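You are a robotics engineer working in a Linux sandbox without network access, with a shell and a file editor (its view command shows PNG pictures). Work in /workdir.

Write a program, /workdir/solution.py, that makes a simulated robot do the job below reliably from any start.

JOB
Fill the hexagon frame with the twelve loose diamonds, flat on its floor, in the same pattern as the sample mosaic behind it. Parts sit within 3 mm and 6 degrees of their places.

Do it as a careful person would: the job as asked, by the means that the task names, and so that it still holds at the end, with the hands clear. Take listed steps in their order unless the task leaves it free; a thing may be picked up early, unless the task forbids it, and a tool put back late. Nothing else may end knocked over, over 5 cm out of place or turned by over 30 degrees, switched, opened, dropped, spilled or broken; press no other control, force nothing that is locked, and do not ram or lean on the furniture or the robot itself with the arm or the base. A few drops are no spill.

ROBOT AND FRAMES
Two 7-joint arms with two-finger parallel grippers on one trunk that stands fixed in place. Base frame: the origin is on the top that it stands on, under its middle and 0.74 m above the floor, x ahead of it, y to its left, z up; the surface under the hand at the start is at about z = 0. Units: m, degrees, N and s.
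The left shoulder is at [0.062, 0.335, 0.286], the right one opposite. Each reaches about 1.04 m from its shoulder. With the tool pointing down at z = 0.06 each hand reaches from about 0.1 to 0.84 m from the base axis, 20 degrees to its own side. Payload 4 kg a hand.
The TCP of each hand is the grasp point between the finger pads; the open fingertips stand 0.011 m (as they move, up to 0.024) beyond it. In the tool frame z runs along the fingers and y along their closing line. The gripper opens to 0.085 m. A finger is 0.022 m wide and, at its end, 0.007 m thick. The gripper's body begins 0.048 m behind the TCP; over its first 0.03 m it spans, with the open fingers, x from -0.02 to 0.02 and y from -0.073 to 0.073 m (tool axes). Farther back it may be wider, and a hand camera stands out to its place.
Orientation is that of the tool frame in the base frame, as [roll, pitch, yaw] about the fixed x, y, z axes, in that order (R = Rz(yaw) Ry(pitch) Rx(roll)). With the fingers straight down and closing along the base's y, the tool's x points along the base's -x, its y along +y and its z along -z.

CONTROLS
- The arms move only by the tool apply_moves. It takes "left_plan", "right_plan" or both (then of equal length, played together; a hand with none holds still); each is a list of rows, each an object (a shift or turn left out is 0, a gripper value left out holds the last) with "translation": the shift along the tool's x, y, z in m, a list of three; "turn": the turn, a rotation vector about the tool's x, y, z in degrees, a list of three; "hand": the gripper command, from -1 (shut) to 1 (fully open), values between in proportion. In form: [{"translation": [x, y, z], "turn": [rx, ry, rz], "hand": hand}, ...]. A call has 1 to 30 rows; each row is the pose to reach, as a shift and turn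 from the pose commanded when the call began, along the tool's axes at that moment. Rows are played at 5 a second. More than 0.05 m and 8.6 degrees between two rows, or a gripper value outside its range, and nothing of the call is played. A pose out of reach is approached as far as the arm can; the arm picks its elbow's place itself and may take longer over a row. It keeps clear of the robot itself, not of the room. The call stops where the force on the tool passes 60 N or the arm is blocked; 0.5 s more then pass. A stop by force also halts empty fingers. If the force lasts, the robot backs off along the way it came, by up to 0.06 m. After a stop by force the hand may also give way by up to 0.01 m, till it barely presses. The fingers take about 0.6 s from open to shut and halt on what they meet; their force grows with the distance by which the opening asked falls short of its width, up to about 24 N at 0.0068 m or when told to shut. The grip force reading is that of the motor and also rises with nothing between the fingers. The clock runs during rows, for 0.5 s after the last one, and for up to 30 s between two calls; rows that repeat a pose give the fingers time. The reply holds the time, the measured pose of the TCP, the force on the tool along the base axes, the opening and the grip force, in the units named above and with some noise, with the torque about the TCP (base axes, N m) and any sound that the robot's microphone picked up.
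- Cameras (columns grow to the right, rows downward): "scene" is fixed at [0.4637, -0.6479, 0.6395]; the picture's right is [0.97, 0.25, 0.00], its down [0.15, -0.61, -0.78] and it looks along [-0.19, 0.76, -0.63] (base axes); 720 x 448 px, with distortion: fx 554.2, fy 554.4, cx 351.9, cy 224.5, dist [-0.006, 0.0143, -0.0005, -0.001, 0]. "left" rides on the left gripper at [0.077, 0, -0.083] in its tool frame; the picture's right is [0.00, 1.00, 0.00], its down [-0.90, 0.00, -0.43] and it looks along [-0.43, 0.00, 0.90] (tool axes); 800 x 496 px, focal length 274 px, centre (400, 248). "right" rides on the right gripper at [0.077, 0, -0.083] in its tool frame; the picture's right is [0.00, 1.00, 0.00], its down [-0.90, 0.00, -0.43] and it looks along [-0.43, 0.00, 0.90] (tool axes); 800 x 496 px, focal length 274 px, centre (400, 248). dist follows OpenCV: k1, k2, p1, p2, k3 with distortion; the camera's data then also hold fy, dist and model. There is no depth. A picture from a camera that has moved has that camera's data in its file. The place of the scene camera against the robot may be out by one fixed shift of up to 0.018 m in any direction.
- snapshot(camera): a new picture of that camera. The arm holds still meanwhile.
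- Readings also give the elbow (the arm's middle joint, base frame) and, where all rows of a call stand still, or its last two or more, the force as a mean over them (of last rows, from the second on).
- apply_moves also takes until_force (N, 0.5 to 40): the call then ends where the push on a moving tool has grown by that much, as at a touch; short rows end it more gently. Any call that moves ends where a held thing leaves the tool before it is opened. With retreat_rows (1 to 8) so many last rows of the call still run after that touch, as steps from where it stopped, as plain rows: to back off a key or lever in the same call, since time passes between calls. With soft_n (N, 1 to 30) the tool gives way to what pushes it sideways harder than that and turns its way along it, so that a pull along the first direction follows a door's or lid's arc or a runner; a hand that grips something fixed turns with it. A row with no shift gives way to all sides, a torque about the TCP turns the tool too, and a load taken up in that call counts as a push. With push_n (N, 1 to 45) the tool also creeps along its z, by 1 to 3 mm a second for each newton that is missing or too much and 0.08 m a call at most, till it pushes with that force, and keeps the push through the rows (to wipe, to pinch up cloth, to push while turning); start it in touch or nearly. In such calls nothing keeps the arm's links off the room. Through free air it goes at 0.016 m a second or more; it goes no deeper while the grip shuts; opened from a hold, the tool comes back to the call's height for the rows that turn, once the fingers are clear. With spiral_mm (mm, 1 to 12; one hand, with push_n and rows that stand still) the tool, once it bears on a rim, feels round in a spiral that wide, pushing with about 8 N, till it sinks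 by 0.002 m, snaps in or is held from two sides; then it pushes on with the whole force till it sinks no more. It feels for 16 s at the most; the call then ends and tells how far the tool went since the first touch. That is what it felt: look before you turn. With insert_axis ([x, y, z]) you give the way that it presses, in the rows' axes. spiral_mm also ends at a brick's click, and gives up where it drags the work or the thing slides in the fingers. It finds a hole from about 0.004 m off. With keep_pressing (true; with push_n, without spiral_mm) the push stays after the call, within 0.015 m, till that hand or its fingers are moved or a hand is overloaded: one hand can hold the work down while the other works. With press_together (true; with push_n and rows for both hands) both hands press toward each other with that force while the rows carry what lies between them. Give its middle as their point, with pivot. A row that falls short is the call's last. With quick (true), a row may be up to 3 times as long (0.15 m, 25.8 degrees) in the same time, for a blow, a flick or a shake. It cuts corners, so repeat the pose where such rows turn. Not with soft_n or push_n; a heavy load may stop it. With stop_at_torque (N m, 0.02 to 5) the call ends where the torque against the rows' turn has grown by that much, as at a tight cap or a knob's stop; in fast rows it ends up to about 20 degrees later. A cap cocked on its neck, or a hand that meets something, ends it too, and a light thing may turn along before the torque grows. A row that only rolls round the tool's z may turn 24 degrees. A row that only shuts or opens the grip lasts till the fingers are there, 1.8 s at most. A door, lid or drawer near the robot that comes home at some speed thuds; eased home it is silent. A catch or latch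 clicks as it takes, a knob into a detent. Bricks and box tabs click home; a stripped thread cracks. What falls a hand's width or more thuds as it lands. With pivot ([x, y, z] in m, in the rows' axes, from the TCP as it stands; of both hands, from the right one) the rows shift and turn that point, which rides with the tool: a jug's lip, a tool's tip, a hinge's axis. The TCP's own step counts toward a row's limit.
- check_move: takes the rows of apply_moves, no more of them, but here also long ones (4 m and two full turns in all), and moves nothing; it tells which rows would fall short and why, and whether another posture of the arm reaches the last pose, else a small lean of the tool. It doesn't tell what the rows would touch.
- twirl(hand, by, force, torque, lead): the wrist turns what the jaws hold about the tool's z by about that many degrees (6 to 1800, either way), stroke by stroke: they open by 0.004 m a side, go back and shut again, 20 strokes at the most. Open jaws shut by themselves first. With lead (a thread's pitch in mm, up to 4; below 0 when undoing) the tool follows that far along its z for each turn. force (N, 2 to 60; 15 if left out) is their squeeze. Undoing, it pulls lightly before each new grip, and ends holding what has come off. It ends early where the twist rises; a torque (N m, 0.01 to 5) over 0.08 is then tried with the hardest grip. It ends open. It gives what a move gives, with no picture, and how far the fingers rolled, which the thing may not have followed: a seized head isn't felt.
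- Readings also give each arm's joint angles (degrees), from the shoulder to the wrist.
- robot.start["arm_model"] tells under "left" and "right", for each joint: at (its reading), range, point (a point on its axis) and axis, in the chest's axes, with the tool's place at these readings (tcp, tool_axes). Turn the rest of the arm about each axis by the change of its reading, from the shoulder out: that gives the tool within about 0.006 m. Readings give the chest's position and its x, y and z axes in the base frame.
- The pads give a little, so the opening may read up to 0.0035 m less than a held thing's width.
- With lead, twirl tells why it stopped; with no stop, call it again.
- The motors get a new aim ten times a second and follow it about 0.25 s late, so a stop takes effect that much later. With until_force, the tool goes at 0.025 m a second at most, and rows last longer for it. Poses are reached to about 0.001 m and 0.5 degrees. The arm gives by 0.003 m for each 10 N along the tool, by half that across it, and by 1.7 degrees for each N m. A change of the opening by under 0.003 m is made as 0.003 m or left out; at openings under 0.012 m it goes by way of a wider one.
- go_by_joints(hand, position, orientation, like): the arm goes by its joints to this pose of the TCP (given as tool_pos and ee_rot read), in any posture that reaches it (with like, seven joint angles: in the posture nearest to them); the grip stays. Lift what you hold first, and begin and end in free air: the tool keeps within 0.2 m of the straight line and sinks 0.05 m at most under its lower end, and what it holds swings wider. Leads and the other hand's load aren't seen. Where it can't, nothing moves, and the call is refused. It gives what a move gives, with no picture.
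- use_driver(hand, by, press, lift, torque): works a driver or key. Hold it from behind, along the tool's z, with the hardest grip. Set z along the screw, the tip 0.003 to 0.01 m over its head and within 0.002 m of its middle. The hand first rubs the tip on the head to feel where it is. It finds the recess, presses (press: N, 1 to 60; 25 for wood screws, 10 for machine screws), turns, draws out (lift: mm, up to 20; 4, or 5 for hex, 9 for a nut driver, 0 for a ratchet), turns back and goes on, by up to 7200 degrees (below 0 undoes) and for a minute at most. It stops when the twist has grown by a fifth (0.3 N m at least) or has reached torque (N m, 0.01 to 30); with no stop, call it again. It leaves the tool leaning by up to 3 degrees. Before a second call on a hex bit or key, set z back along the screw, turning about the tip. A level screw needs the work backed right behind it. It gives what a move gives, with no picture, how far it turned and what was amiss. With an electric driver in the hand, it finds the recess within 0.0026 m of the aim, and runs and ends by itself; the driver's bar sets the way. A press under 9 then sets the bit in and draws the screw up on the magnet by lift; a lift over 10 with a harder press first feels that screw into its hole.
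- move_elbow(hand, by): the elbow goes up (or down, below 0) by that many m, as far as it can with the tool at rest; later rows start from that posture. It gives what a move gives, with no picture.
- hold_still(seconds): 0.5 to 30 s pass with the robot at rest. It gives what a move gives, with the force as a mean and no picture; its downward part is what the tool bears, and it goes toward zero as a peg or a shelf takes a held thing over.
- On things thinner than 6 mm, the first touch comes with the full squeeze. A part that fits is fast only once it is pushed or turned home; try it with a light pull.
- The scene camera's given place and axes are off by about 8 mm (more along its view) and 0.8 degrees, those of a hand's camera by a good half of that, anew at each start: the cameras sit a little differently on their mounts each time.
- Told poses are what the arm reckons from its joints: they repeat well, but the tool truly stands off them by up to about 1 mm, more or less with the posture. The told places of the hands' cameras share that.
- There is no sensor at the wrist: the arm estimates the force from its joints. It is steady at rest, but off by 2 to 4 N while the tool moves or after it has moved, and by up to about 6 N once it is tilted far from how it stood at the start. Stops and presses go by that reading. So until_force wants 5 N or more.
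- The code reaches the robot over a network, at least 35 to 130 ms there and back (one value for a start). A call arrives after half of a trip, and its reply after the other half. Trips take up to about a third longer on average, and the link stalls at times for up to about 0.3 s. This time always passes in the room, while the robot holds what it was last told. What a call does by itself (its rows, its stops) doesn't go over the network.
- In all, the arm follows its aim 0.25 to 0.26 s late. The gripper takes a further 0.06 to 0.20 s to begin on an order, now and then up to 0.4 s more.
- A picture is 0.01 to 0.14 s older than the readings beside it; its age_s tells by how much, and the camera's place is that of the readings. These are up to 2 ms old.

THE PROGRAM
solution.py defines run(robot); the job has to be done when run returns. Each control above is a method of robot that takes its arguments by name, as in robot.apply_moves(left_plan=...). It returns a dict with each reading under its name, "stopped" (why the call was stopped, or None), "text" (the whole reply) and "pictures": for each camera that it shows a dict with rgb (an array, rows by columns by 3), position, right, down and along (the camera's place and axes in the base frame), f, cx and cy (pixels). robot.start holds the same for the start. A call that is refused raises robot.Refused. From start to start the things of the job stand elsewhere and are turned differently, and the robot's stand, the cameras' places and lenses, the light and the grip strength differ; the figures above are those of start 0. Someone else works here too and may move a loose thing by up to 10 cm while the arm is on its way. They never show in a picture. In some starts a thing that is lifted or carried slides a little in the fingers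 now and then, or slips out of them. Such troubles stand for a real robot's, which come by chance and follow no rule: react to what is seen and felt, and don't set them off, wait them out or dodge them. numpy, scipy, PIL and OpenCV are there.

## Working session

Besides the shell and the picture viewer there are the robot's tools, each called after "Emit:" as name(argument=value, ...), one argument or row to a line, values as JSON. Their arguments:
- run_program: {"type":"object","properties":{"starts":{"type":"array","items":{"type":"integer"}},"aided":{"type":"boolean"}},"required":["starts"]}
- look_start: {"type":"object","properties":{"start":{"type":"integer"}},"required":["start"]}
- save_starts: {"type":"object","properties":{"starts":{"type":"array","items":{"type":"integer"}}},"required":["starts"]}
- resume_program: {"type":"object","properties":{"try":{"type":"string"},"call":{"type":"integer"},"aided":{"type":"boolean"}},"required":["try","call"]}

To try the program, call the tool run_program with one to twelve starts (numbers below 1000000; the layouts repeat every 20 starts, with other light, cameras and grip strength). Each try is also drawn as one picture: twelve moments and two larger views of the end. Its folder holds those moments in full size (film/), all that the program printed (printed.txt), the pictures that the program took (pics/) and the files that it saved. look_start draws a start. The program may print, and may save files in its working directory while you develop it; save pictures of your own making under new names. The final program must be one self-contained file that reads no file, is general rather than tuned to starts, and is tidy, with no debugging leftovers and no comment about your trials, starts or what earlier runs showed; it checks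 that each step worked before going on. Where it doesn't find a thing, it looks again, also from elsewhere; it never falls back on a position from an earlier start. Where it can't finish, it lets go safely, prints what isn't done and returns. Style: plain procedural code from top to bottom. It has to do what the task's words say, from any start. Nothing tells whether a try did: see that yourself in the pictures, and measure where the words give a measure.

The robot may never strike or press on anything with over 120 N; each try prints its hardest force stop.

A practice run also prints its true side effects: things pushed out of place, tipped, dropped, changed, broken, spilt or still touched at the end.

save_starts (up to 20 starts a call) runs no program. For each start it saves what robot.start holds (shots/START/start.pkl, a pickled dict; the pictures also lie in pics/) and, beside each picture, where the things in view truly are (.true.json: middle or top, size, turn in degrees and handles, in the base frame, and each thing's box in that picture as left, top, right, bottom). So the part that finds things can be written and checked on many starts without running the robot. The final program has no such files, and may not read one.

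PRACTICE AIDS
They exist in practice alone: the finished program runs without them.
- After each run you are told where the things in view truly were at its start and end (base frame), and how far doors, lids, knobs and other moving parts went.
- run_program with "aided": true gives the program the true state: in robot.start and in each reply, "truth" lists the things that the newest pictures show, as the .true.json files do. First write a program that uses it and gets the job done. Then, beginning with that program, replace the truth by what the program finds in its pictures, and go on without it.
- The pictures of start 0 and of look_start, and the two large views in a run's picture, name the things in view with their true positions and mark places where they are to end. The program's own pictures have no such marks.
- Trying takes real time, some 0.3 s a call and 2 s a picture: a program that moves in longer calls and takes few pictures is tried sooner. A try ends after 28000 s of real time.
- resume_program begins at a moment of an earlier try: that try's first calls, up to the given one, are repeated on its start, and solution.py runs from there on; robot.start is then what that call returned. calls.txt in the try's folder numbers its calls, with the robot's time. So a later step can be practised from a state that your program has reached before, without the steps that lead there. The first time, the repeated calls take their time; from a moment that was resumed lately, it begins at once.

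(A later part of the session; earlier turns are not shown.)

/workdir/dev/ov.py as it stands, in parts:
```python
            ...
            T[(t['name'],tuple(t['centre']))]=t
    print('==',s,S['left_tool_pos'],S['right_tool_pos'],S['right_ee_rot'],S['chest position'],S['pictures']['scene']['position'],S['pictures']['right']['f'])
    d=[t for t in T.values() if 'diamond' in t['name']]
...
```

```bash
cd /workdir; python3 - <<'E'
import pickle,numpy as np
from scipy.spatial.transform import Rotation as Rot
for s in range(20):
    S=pickle.load(open(f'shots/{s}/start.pkl','rb'))
    o=[]
    for h in ['left','right']:
        p=S['pictures'][h]; R=Rot.from_euler('xyz',S[h+'_ee_rot'],degrees=True)
        o+=[np.round(R.inv().apply(p['position']-S[h+'_tool_pos'])*1000,1),np.round(R.inv().apply(p['along']),3),np.round(R.inv().apply(p['right']),3),p['f'],'dist' in p]
    print(s,*o)
E
cat > dev/geo.py <<'E'
import pickle,numpy as np,cv2
from scipy.spatial.transform import Rotation as Rot
from scipy.optimize import least_squares
L=pickle.load(open('runs/003_start0/log.pkl','rb'))
V=[r['pictures']['right'] for t,r,_ in L if t=='f']
def cam(v,m,e=np.zeros(6)):
    R=np.array([v['right'],v['down'],v['along']]).T; U,_,W=np.linalg.svd(R); R=U@W
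    return v['position']+R@m[:3]+e[:3],Rot.from_rotvec(e[3:]).as_matrix()@R@Rot.from_rotvec(m[3:6]).as_matrix()
def proj(c,P,f=273.7):
    q=(P-c[0])@c[1]; return f*q[...,:2]/q[...,2:]+[399.5,247.5]
def hexa(F,a,z):
    t=F[3]+np.radians(30+60*np.arange(7)); r=a/np.cos(np.pi/6)
    return np.c_[F[0]+r*np.cos(t),F[1]+r*np.sin(t),np.full(7,z)]
def meas(img,uv,n,R):
    t=np.c_[-n[:,1],n[:,0]]; s=np.arange(-R-1,R+1.01,0.5)
    G=uv[:,None,None]+s[None,:,None,None]*n[:,None,None]+np.arange(-3,4)[None,None,:,None]*t[:,None,None]
    p=cv2.remap(img,G[...,0].reshape(len(uv),-1).astype('f'),G[...,1].reshape(len(uv),-1).astype('f'),cv2.INTER_LINEAR).reshape(len(uv),len(s),7,3).mean(2)
    g=np.linalg.norm(p[:,2:]-p[:,:-2],axis=2); k=g[:,1:-1].argmax(1)+1; i=np.arange(len(uv))
    a,b,c=g[i,k-1],g[i,k],g[i,k+1]
    d=s[1:-1][k]+0.5*np.clip(0.5*(a-c)/(a-2*b+c-1e-9),-1,1)
    return uv+d[:,None]*n,b
x=np.r_[np.zeros(6),0.285,0.048,0.017,0,0.072,0.060,0.007,1,np.zeros(6*len(V))]
def model(x):
    F=x[6:10]; return [hexa(F,x[10],F[2]),hexa(F,x[11],F[2]),hexa(F,x[11],F[2]-x[12])]
for it,R in enumerate([16,10,5,3,2,2]):
    obs=[]
    for j,v in enumerate(V):
        img=cv2.GaussianBlur(v['rgb'].astype('f'),(0,0),0.7); c=cam(v,x[:6],x[14+6*j:20+6*j]); M=model(x)
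        for w in range(1 if it<3 else 3):
            for k in range(6):
                A,B=M[w][k],M[w][k+1]; N=np.cross(B-A,[0,0,1]); N/=np.linalg.norm(N); side=(c[0]-A)@N
                if w==0 and side>0: continue
                if w==2 and side>-0.05: continue
                if w==1 and -0.05<side<0: continue
                uv=proj(c,A+np.linspace(.1,.9,12)[:,None]*(B-A)); d=uv[-1]-uv[0]; n=np.tile(np.array([-d[1],d[0]])/np.hypot(*d),(12,1))
                ok=(uv[:,1]>8)&(uv[:,0]>8)&(uv[:,0]<790)&((uv[:,1]<285)|((abs(uv[:,0]-400)<80)&(uv[:,1]<420)))
                if ok.sum()==0: continue
                q,g=meas(img,uv[ok],n[ok],R); obs.append((j,w,k,q))
    def res(x,raw=False):
        M=model(x); C=[cam(v,x[:6],x[14+6*j:20+6*j]) for j,v in enumerate(V)]; r=[]
        for j,w,k,q in obs:
            a,b=proj(C[j],M[w][k:k+2],273.7*x[13]); d=(b-a)/np.hypot(*(b-a)); r.append((q-a)@[-d[1],d[0]])
        if raw: return r
        e=x[14:].reshape(-1,6)/np.array([3e-4]*3+[1e-3]*3)*0.5
        return np.r_[np.concatenate(r),e.ravel(),(x[13]-1)*1e4,(x[11:13]-[.06,.007])*10, (x[10]-.072)*(1e4 if it<2 else 0)]
    x=least_squares(res,x,loss='soft_l1',f_scale=0.3,x_scale=1e-3,max_nfev=12).x
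    r=res(x,True)
    print(R,np.round(x[:3]*1e3,2),np.round(np.degrees(x[3:6]),2),np.round(x[6:13]*1e3,2),x[13],[np.round(np.median(abs(np.concatenate([q for q,o in zip(r,obs) if o[1]==w]+[[0]]))),3) for w in range(3)])
e=x[14:].reshape(-1,6); print(np.round(np.c_[e[:,:3]*1e3,np.degrees(e[:,3:])],2))
np.save('dev/x003.npy',x)
j=3;c=cam(V[j],x[:6],x[14+6*j:20+6*j]); im=cv2.resize(V[j]['rgb'][:,:,::-1],None,fx=4,fy=4,interpolation=cv2.INTER_CUBIC)
for o in obs:
    if o[0]==j:
        for q in o[3]: cv2.circle(im,tuple(np.round(q*4+1.5).astype(int)),2,[(255,0,0),(0,255,0),(0,0,255)][o[1]],-1)
cv2.imwrite('dev/m.jpg',im[200:1600,900:2400])
E
time python3 dev/geo.py
```

```text
0 [ 76.    0.1 -82.7] [-0.429  0.     0.903] [0.001 1.    0.   ] 273.7 False [ 76.3  -0.1 -83.8] [-0.429  0.     0.903] [0.002 1.    0.   ] 273.7 False
1 [ 76.    0.8 -82.6] [-0.432  0.001  0.902] [ 0.     1.    -0.001] 273.7 False [ 76.4   0.2 -83.5] [-0.432  0.001  0.902] [-0.001  1.    -0.001] 273.7 False
2 [ 77.4  -0.4 -82.6] [-0.428 -0.001  0.904] [-0.001  1.     0.001] 273.7 False [ 77.1  -0.  -83.4] [-0.428  0.     0.904] [-0.001  1.    -0.   ] 273.7 False
3 [ 75.5   0.4 -82.7] [-0.432  0.001  0.902] [-0.001  1.    -0.001] 273.7 False [ 76.2   0.4 -83.6] [-0.43  -0.001  0.903] [-0.001  1.     0.001] 273.7 False
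4 [ 76.8  -0.5 -82.5] [-0.43   0.     0.903] [-0.001  1.    -0.001] 273.7 False [ 77.   -0.5 -83.3] [-0.429 -0.001  0.903] [-0.001  1.     0.   ] 273.7 False
5 [ 78.3   0.4 -82.4] [-0.431  0.002  0.902] [ 0.     1.    -0.002] 273.7 False [ 77.4  -0.2 -83.7] [-0.431  0.002  0.902] [ 0.001  1.    -0.001] 273.7 False
6 [ 76.    0.6 -82.6] [-0.43   0.001  0.903] [-0.002  1.    -0.002] 273.7 False [ 75.3   0.4 -80.9] [-0.43   0.001  0.903] [-0.002  1.    -0.002] 273.7 False
7 [ 77.2   0.8 -82.6] [-0.431  0.     0.903] [-0.001  1.    -0.001] 273.7 False [ 76.8   0.1 -83.5] [-0.43   0.001  0.903] [-0.     1.    -0.001] 273.7 False
8 [ 77.5  -0.7 -82.7] [-0.431 -0.     0.902] [0.001 1.    0.001] 273.7 False [ 77.   -0.5 -83.4] [-0.431  0.001  0.902] [ 0.001  1.    -0.001] 273.7 False
9 [ 77.8   0.5 -82.7] [-0.429  0.001  0.903] [ 0.001  1.    -0.   ] 273.7 False [ 77.4  -0.2 -83.7] [-0.429  0.001  0.903] [ 0.     1.    -0.001] 273.7 False
10 [ 77.8  -0.3 -82.7] [-0.431  0.002  0.903] [ 0.002  1.    -0.002] 273.7 False [ 77.    0.1 -83.6] [-0.431  0.001  0.903] [ 0.     1.    -0.001] 273.7 False
11 [ 76.5  -0.9 -82.6] [-0.431  0.     0.902] [ 0.001  1.    -0.   ] 273.7 False [ 77.3  -0.3 -83.4] [-0.431  0.001  0.902] [-0.001  1.    -0.001] 273.7 False
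12 [ 76.   -0.6 -82.6] [-0.43   0.     0.903] [ 0.  1. -0.] 273.7 False [ 76.8  -0.1 -83.4] [-0.431 -0.001  0.902] [-0.     1.     0.001] 273.7 False
13 [ 76.6   0.8 -82.7] [-0.428  0.     0.904] [-0.001  1.    -0.001] 273.7 False [ 76.8   0.3 -83.8] [-0.429  0.001  0.903] [ 0.     1.    -0.001] 273.7 False
14 [ 76.    0.5 -83.1] [-0.429  0.001  0.903] [ 0.     1.    -0.001] 273.7 False [ 76.6   0.2 -83.4] [-0.429  0.     0.904] [ 0.  1. -0.] 273.7 False
15 [ 77.9  -0.5 -82.3] [-0.431  0.     0.902] [-0.  1. -0.] 273.7 False [ 76.9  -0.4 -83.4] [-0.431 -0.     0.903] [-0.001  1.     0.   ] 273.7 False
16 [ 76.8   1.1 -82.6] [-0.431  0.001  0.902] [0.002 1.    0.   ] 273.7 False [ 76.7   0.4 -83.8] [-0.43   0.     0.903] [0.002 1.    0.   ] 273.7 False
17 [ 76.8  -1.1 -82.4] [-0.429  0.001  0.903] [-0.001  1.    -0.002] 273.7 False [ 76.7  -0.3 -83.3] [-0.43   0.001  0.903] [ 0.     1.    -0.001] 273.7 False
18 [ 77.7  -0.8 -82.5] [-0.431 -0.001  0.902] [-0.     1.     0.001] 273.7 False [ 77.   -0.3 -84. ] [-0.432 -0.002  0.902] [-0.001  1.     0.002] 273.7 False
19 [ 77.9   0.4 -82.6] [-0.43  -0.001  0.903] [-0.     1.     0.001] 273.7 False [ 77.2   0.2 -83.6] [-0.43  -0.002  0.903] [-0.     1.     0.002] 273.7 False
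16 [ 1.25 -1.48 -2.98] [0.01 0.01 0.01] [2.8539e+02 4.8240e+01 1.5410e+01 1.7000e-01 7.1360e+01 6.0000e+01
 7.0000e+00] 0.999997554119833 [np.float64(0.285), np.float64(0.0), np.float64(0.0)]
10 [ 1.7  -2.01 -5.15] [-0.14 -0.07  0.05] [285.3   48.35  15.96   1.02  71.99  60.     7.  ] 0.9999997448031408 [np.float64(0.16), np.float64(0.0), np.float64(0.0)]
5 [ 1.48 -1.85 -5.38] [-0.12 -0.01  0.07] [285.3   48.33  16.24   1.43  72.    60.     7.  ] 1.0000003190207774 [np.float64(0.136), np.float64(0.0), np.float64(0.0)]
3 [ 1.73 -1.56 -6.84] [-0.05 -0.07  0.2 ] [285.23  48.39  16.22  -1.18  72.54  60.37   5.77] 1.0000020257580382 [np.float64(0.231), np.float64(0.215), np.float64(1.123)]
2 [ 1.66 -1.46 -6.68] [ 0.   -0.06  0.22] [285.21  48.4   16.02  -1.35  72.55  60.36   5.84] 1.0000017176365659 [np.float64(0.217), np.float64(0.209), np.float64(0.422)]
2 [ 1.73 -1.34 -6.83] [ 0.03 -0.08  0.23] [285.2   48.39  16.08  -1.73  72.58  60.38   5.88] 1.0000015869066317 [np.float64(0.214), np.float64(0.212), np.float64(0.392)]
[[ 0.18  0.04 -0.01  0.   -0.04  0.01]
 [-0.09  0.02  0.23 -0.    0.01  0.  ]
 [-0.29  0.02  0.09 -0.    0.01 -0.01]
 [-0.06 -0.01  0.27  0.03 -0.01 -0.02]
 [ 0.04 -0.23 -0.06  0.1  -0.01 -0.01]
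 [-0.08 -0.07 -0.1   0.04 -0.05 -0.  ]
 [ 0.02  0.04 -0.22  0.02 -0.01  0.  ]
 [ 0.08  0.13  0.27  0.03  0.06  0.  ]
 [-0.02 -0.21 -0.18 -0.03  0.01 -0.  ]
 [ 0.29  0.13 -0.34  0.02 -0.04  0.04]
 [-0.01  0.07 -0.1  -0.14 -0.01 -0.  ]
 [-0.01 -0.04  0.27 -0.01 -0.03 -0.01]]
real	0m17.378s
user	0m16.205s
sys	0m0.358s
```

View /workdir/dev/m.jpg

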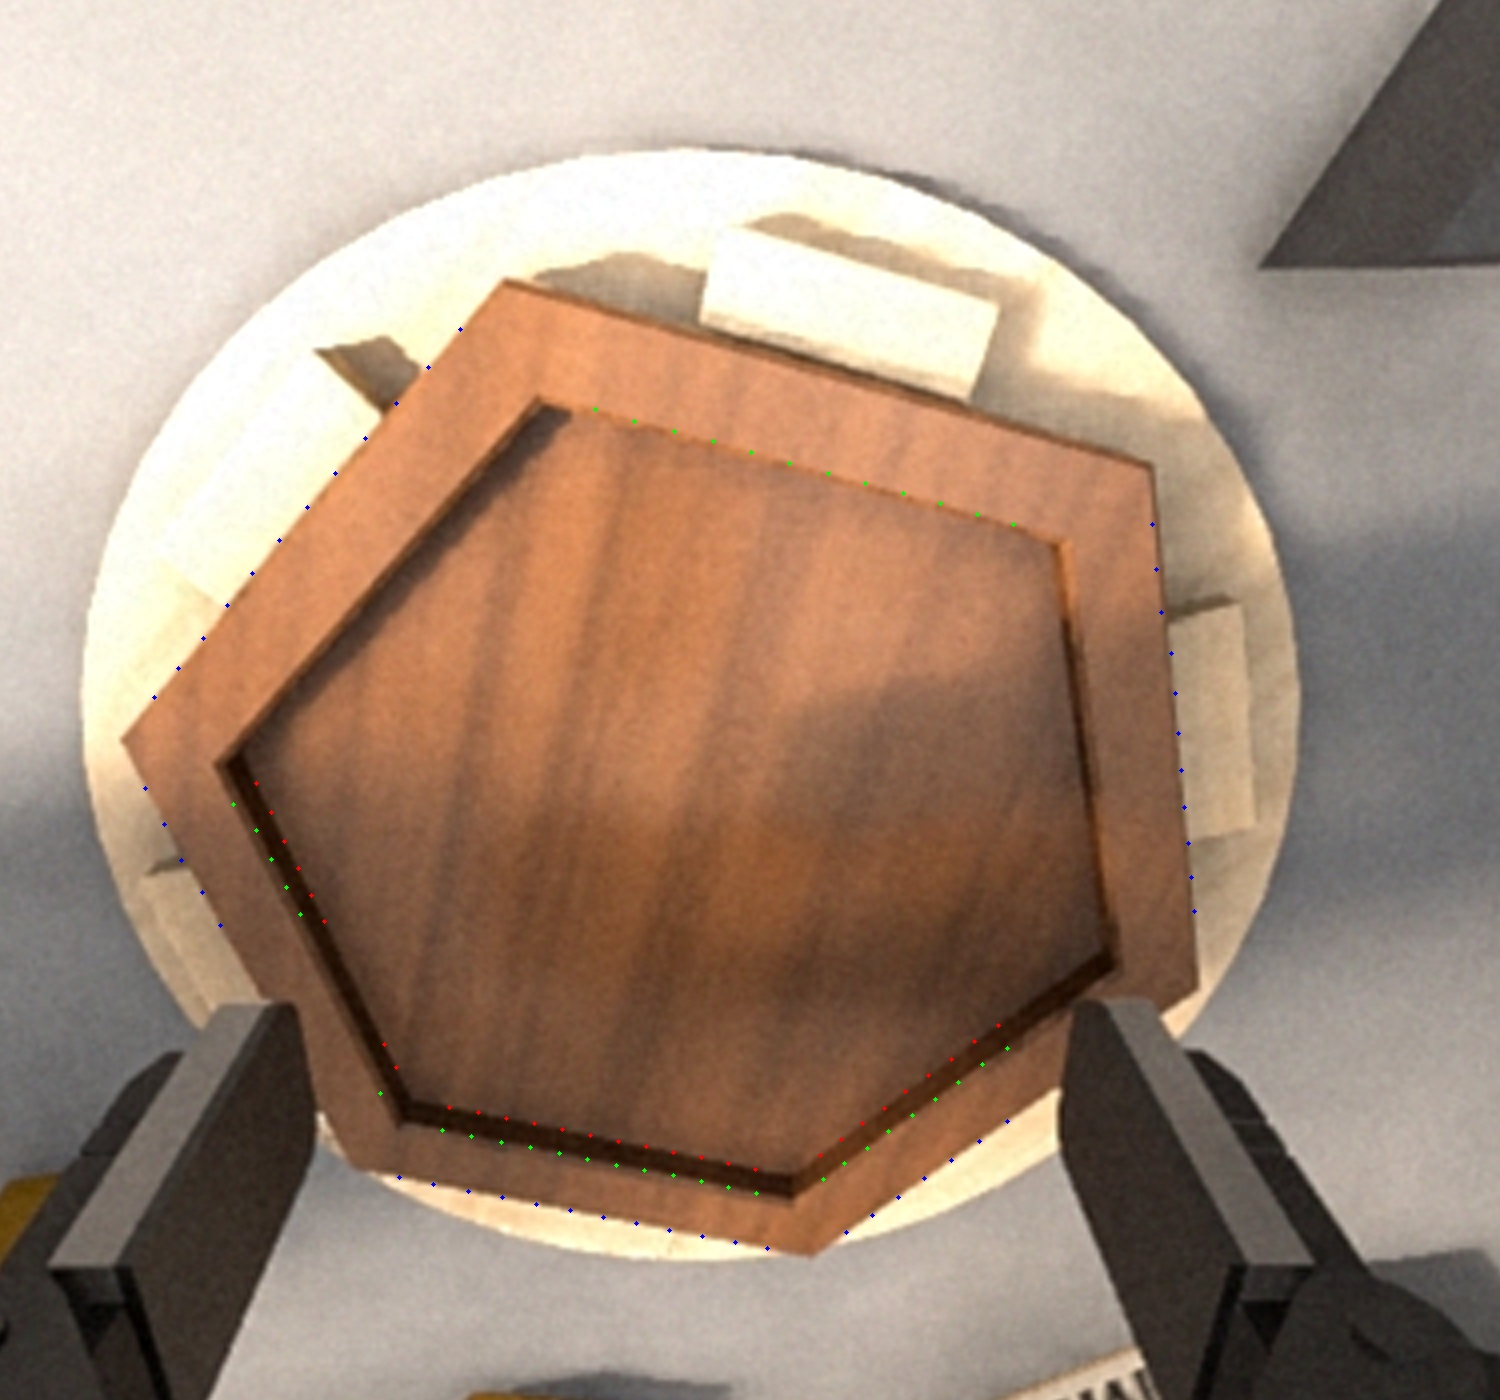

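```bash
cd /workdir; cat > dev/geo2.py <<'E'
import pickle,numpy as np,cv2
from scipy.spatial.transform import Rotation as Rot
src=open('dev/geo.py').read()
exec(src[:src.index('for it,R in')])
for t,r,rd in L:
    p=r['pictures']['right']; R=Rot.from_euler('xyz',rd['right_ee_rot'],degrees=True)
    print(t,np.round(R.inv().apply(p['position']-rd['right_tool_pos'])*1000,1),np.round(R.inv().apply(p['along']),3),np.round(R.inv().apply(p['right']),3))
x=np.load('dev/x003.npy')
rows=[]
for j in [2,3,4,5,6]:
    c=cam(V[j],x[:6],x[14+6*j:20+6*j]); H=hexa(x[6:10],0.06,x[8]); row=[]
    for k in range(6):
        A,B=H[k],H[k+1]; N=np.cross(B-A,[0,0,1]); N/=np.linalg.norm(N); side=(c[0]-A)@N
        a=np.arange(-8,16,0.1)*1e-3
        G=(A+np.linspace(.2,.8,60)[:,None]*(B-A))[:,None]+a[None,:,None]*N
        uv=proj(c,G).astype('f'); im=cv2.remap(V[j]['rgb'],uv[...,0],uv[...,1],cv2.INTER_CUBIC)
        pr=np.median(im,0); T=np.tile(pr[None],(200,1,1)).astype(np.uint8)[:,:,::-1].copy()
        cv2.polylines(T,[np.c_[np.arange(240),200-pr[:,0]*0.7].astype(np.int32)],False,(0,0,0))
        for m in range(0,240,10): cv2.line(T,(m,190 if m!=80 else 170),(m,200),(255,255,255))
        cv2.putText(T,'%.2f'%(side/(c[0][2]-x[8])),(5,15),0,0.5,(0,255,0),1); row.append(T)
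    rows.append(np.hstack(row))
cv2.imwrite('dev/m.png',np.vstack(rows))
E
python3 dev/geo2.py
```

```text
f [ 76.4  -0.1 -83.5] [-0.43   0.001  0.903] [ 0.001  1.    -0.001]
f [ 76.2  -0.  -83.7] [-0.429  0.     0.903] [0.002 1.    0.001]
f [ 76.2   0.  -83.7] [-0.43   0.     0.903] [0.001 1.    0.   ]
f [ 76.6   0.4 -83.4] [-0.429 -0.001  0.903] [0.001 1.    0.001]
f [ 77.    0.6 -83.7] [-0.43  -0.001  0.903] [0.001 1.    0.002]
f [ 77.3   0.1 -83.7] [-0.431  0.     0.902] [0.002 1.    0.   ]
f [ 77.3  -0.  -83.6] [-0.432  0.     0.902] [0.001 1.    0.001]
f [ 77.4  -0.  -83.4] [-0.431  0.002  0.902] [ 0.002  1.    -0.001]
f [ 76.9   0.6 -83.4] [-0.43  -0.     0.903] [0.001 1.    0.001]
f [ 77.    0.4 -83.8] [-0.43  -0.002  0.903] [0.001 1.    0.003]
f [ 76.9   0.3 -83.7] [-0.431 -0.     0.903] [0.002 1.    0.001]
f [ 76.3   0.3 -83.5] [-0.429  0.     0.903] [0.002 1.    0.   ]
g [ 76.5   0.2 -83.8] [-0.429  0.     0.903] [0.001 1.    0.   ]
g [ 76.4   0.2 -83.5] [-0.43   0.001  0.903] [ 0.001  1.    -0.   ]
d [ 77.    0.3 -83.5] [-0.43  -0.001  0.903] [0.002 1.    0.002]
d [ 76.7   0.4 -83.8] [-0.429 -0.001  0.903] [0.002 1.    0.001]
d [ 76.7   0.6 -83.6] [-0.43  -0.001  0.903] [0.001 1.    0.002]
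h [ 77.    0.4 -83.5] [-0.431  0.     0.903] [0.002 1.    0.001]
h [ 76.3   0.4 -83.3] [-0.429 -0.001  0.903] [0.001 1.    0.002]
h [ 76.5   0.4 -83.6] [-0.429 -0.     0.903] [0.001 1.    0.001]
h [ 76.4   0.4 -83.7] [-0.429  0.     0.903] [0.001 1.    0.   ]
h [ 76.4   0.4 -83.7] [-0.429  0.     0.903] [0.001 1.    0.   ]
h [ 76.4  -0.1 -83.5] [-0.43  -0.     0.903] [0.001 1.    0.   ]
```

View /workdir/dev/m.png

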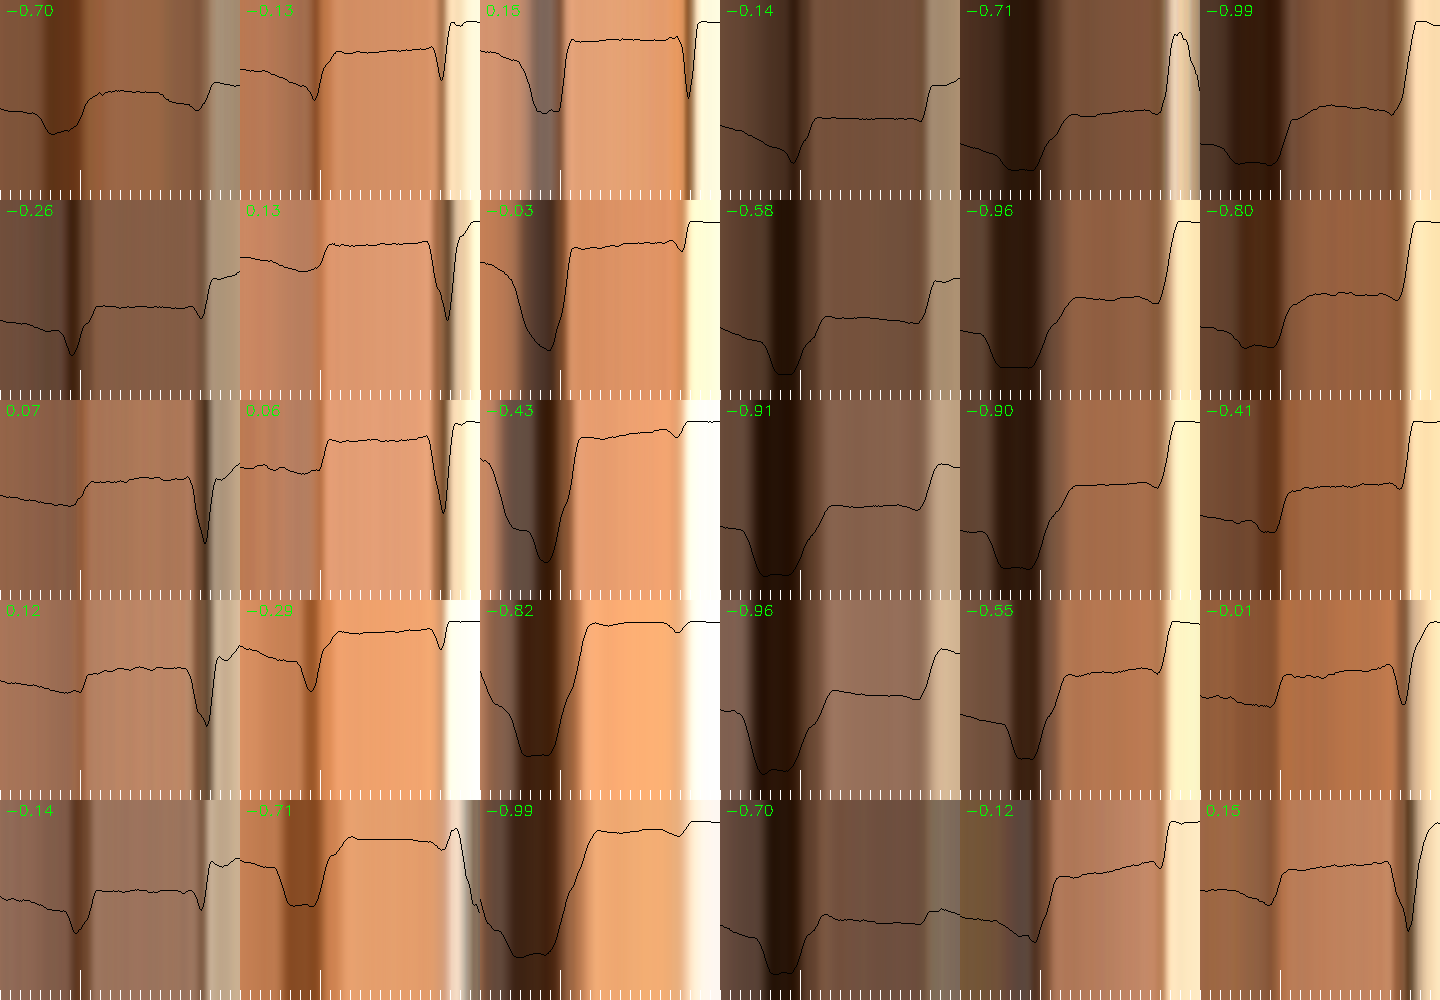

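```bash
cd /workdir; cat > solution.py <<'E'
import numpy as np, pickle, time, cv2
from scipy.spatial.transform import Rotation as Rot

HEIGHT={'beige':0.016,'gold':0.025,'black':0.034}
SIDE={'left':1,'right':-1}
S={}
LOG=[]
def turn(v): return Rot.from_rotvec(v,degrees=True).as_matrix()
def down(yaw,lean=0): return turn([0,0,yaw])@turn([0,180+lean,0])
def tool(h):
    r=S['r']; return np.array(r[h+'_tool_pos']),Rot.from_euler('xyz',r[h+'_ee_rot'],degrees=True).as_matrix()
def rows_for(h,poses,grip=None):
    p0,R0=S['aim'][h]
    rows=[{'translation':list(map(float,R0.T@(p-p0))),'turn':list(map(float,Rot.from_matrix(R0.T@R).as_rotvec(degrees=True)))} for p,R in poses]
    if grip is not None:
        for r in rows: r['hand']=grip
    return rows
def play(h,poses,gap=None,**kw):
    robot=S['robot']
    for i in range(0,len(poses),20):
        part=poses[i:i+20]
        S['r']=r=robot.apply_moves(**{h+'_plan':rows_for(h,part,None if gap is None else max(-1,gap/0.0425-1))},**kw)
        p,R=tool(h); pa,Ra=part[-1]
        w=Rot.from_matrix(R@Ra.T).as_rotvec(degrees=True)
        k=1 if r['stopped'] or np.linalg.norm(p-pa)>0.002 or np.linalg.norm(w)>1 else 0.4
        S['aim'][h]=(pa+k*(p-pa),turn(k*w)@Ra)
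        print('  ',h[0],np.round(pa*1e3,1),'err',np.round((p-pa)*1e3,1),np.round(w,1),r['time_s'],r[h+'_wrist_force'],r[h+'_finger_gap'],r['stopped'] or '',[l for l in r['text'].split('\n') if 'sound' in l or 'heard' in l])
        if r['stopped']: return False
    return True
def line(h,p,yaw,lean=0,step=0.04):
    p0=S['aim'][h][0]; y0,l0=S['yaw'][h]; p=np.array(p,float)
    n=int(max(np.linalg.norm(p-p0)/step,np.hypot(yaw-y0,lean-l0)/7.5))+1
    return [(p0+(p-p0)*k/n,down(y0+(yaw-y0)*k/n,l0+(lean-l0)*k/n)) for k in range(1,n+1)]
def go(h,p,yaw=None,lean=0,step=0.04,gap=None,rest=0,**kw):
    if yaw is None: yaw=S['yaw'][h][0]
    path=line(h,p,yaw,lean,step)
    ok=play(h,path+path[-1:]*rest,gap,**kw)
    R=tool(h)[1]; a=np.degrees(np.arctan2(-R[0,1],R[1,1]))
    S['yaw'][h]=(yaw+(a-yaw+180)%360-180,lean)
    return ok
def snap(h,tag):
    r=S['robot'].snapshot(camera=h); p=dict(r['pictures'][h]); p['png']=cv2.imencode('.png',p.pop('rgb'))[1]
    LOG.append(dict(tag=tag,hand=h,pic=p,tool=tool(h),gap=S['r'][h+'_finger_gap'],truth=r.get('truth')))
    for t in r.get('truth') or []:
        if 'diamond' not in t['name']: S['T'][t['name']]=t
    return r.get('truth')
def park(h):
    p=S['aim'][h][0]
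    if p[2]<0.2: go(h,[p[0],p[1],0.2])
    go(h,[0.33,0.55*SIDE[h],0.36],50*SIDE[h])
def reachable(h,way):
    p0=S['aim'][h][0]; y0=S['yaw'][h][0]; poses=[]
    for p,y in way:
        n=int(abs(y-y0)/90)+1
        poses+=[(p0+(np.array(p)-p0)*k/n,down(y0+(y-y0)*k/n)) for k in range(1,n+1)]; p0,y0=np.array(p),y
    t=S['robot'].check_move(**{h+'_plan':rows_for(h,poses)})['text']; print('check',h,[y for p,y in way],t)
    return 'fall short' not in t

def run(robot):
    try: main(robot)
    finally: pickle.dump(LOG,open('log.pkl','wb'))
def main(robot):
    S.update(robot=robot,r=robot.start,T={t['name']:t for t in robot.start['truth']})
    S['aim']={h:tool(h) for h in SIDE}; S['yaw']={h:(0,0) for h in SIDE}
    F=np.array(S['T']['hexagon frame']['centre']); D={}
    def note(T):
        for t in T:
            if 'diamond' in t['name']: D[tuple(t['centre'])]=t
    note(robot.start['truth'])
    park('left')
    for h in ['right','left']:
        s=SIDE[h]
        for p,yaw,lean in [((0.42,0.17*s,0.25),0,0),((0.40,0.02*s,0.25),0,0),((0.27,0.12*s,0.22),0,20),((0.30,0.16*s,0.2),90*s,15)]:
            go(h,p,yaw,lean,rest=1,gap=0.085); note(snap(h,'survey'))
        for yaw,z in [(150*s,0.16),(150*s,0.09),(90*s,0.07),(30*s,0.07),(-30*s,0.07),(-30*s,0.16)]:
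            go(h,np.r_[F[:2],z]+turn([0,0,yaw])@[0.03,0,0],yaw,rest=1); snap(h,'calib')
        if h=='right':
            t=S['T']['sample mosaic']; yaw=t['yaw']+90
            go(h,np.r_[t['centre'][:2],0.2]+turn([0,0,yaw])@[-0.06,0,0],yaw,rest=1); snap(h,'sample')
            go(h,np.r_[t['centre'][:2],0.17]+turn([0,0,yaw])@[-0.03,0,0],yaw,rest=1); snap(h,'sample')
            go(h,np.r_[t['centre'][:2],0.2]+turn([0,0,yaw])@[-0.06,0,0],yaw,-20,rest=1); snap(h,'sample')
            park(h)
    cur='left'; D=list(D.values()); print(len(D))
    P=0.0297
    for col,ax in [('beige',-60),('gold',0),('black',60)]:
        u=turn([0,0,ax]); H=HEIGHT[col]
        for off in [(P,0),(-P,0),(0,P*1.732),(0,-P*1.732)]:
            slot=F[:2]+(u@[*off,0])[:2]
            c=sorted([d for d in D if col in d['name']],key=lambda d:-d['centre'][1]*SIDE[cur]); d=c[0]; D.remove(d)
            q=np.array(d['centre'][:2]); zg=H-0.0065+0.0233
            opts=[]
            for h in SIDE:
                for pair in (30,-30):
                    for k in range(-2,3):
                        y=d['yaw']+pair+180*k
                        yp=min([ax+pair+180*j for j in (-1,0,1)],key=lambda a:abs(a*SIDE[h]-50))
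                        if -50<=y*SIDE[h]<=200:
                            cam=q+(turn([0,0,y])@[-0.077,0,0])[:2]
                            opts.append((abs(y*SIDE[h]-40)/90+abs(yp*SIDE[h]-50)/90-q[1]*SIDE[h]*8+3*(np.hypot(*(q-[0.06,0.33*SIDE[h]]))<0.24)+3*(np.hypot(*(cam-S['T']['sample mosaic']['centre'][:2]))<0.14),h,y,yp))
            for _,h,y,yp in sorted(opts):
                if h!=cur: park(cur); cur=h
                fw=turn([0,0,y])@[1,0,0]
                if reachable(h,[([*q,0.2],y),(np.r_[q,0.1]+0.04*fw,y),([*q,0.1],y),([*q,zg],y),([*q,0.1],y),([*slot,0.1],yp),([*slot,zg+0.01],yp)]): break
            else: print('UNREACHABLE',d); continue
            print('PICK',col,q,h,y,yp)
            if S['aim'][h][0][2]>0.2: go(h,[*q,0.2],y,gap=0.048)
            go(h,np.r_[q,0.1]+0.04*fw,y,rest=1,gap=0.048); T=snap(h,'over')
            t=min([t for t in T if t['name']==d['name']],key=lambda t:np.hypot(*(t['centre'][:2]-q)))
            if np.hypot(*(t['centre'][:2]-q))>0.002: print('MOVED',t); q=np.array(t['centre'][:2]); y+=(t['yaw']-d['yaw']+90)%180-90
            go(h,[*q,0.07],y); go(h,[*q,zg],y,step=0.015,rest=1); snap(h,'open')
            go(h,[*q,zg],y,gap=0,rest=3); snap(h,'shut')
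            go(h,[*q,zg+0.05],y,step=0.02,rest=1); snap(h,'lifted')
            go(h,[*slot,zg+0.05],yp,step=0.03,rest=1)
            if S['r'][h+'_finger_gap']<0.02: print('LOST'); go(h,[*S['aim'][h][0][:2],0.12],gap=0.085); snap(h,'lost'); continue
            snap(h,'hover')
            go(h,[*slot,zg+0.01+{'beige':0.007,'gold':0.016,'black':0.025}[col]+0.004],yp,rest=1); snap(h,'entry')
            go(h,[*slot,zg+0.008],yp,step=0.002,until_force=7); snap(h,'down'); print('DEPTH',col,(tool(h)[0][2]-zg-0.01)*1e3)
            go(h,S['aim'][h][0],gap=0.035,rest=2)
            go(h,[*slot,0.1],step=0.015)
            go(h,np.r_[F[:2],0.1]+turn([0,0,yp])@[0.05,0,0],yp,rest=1,gap=0.085); snap(h,'inspect')
E
```

```text
(no output)
```

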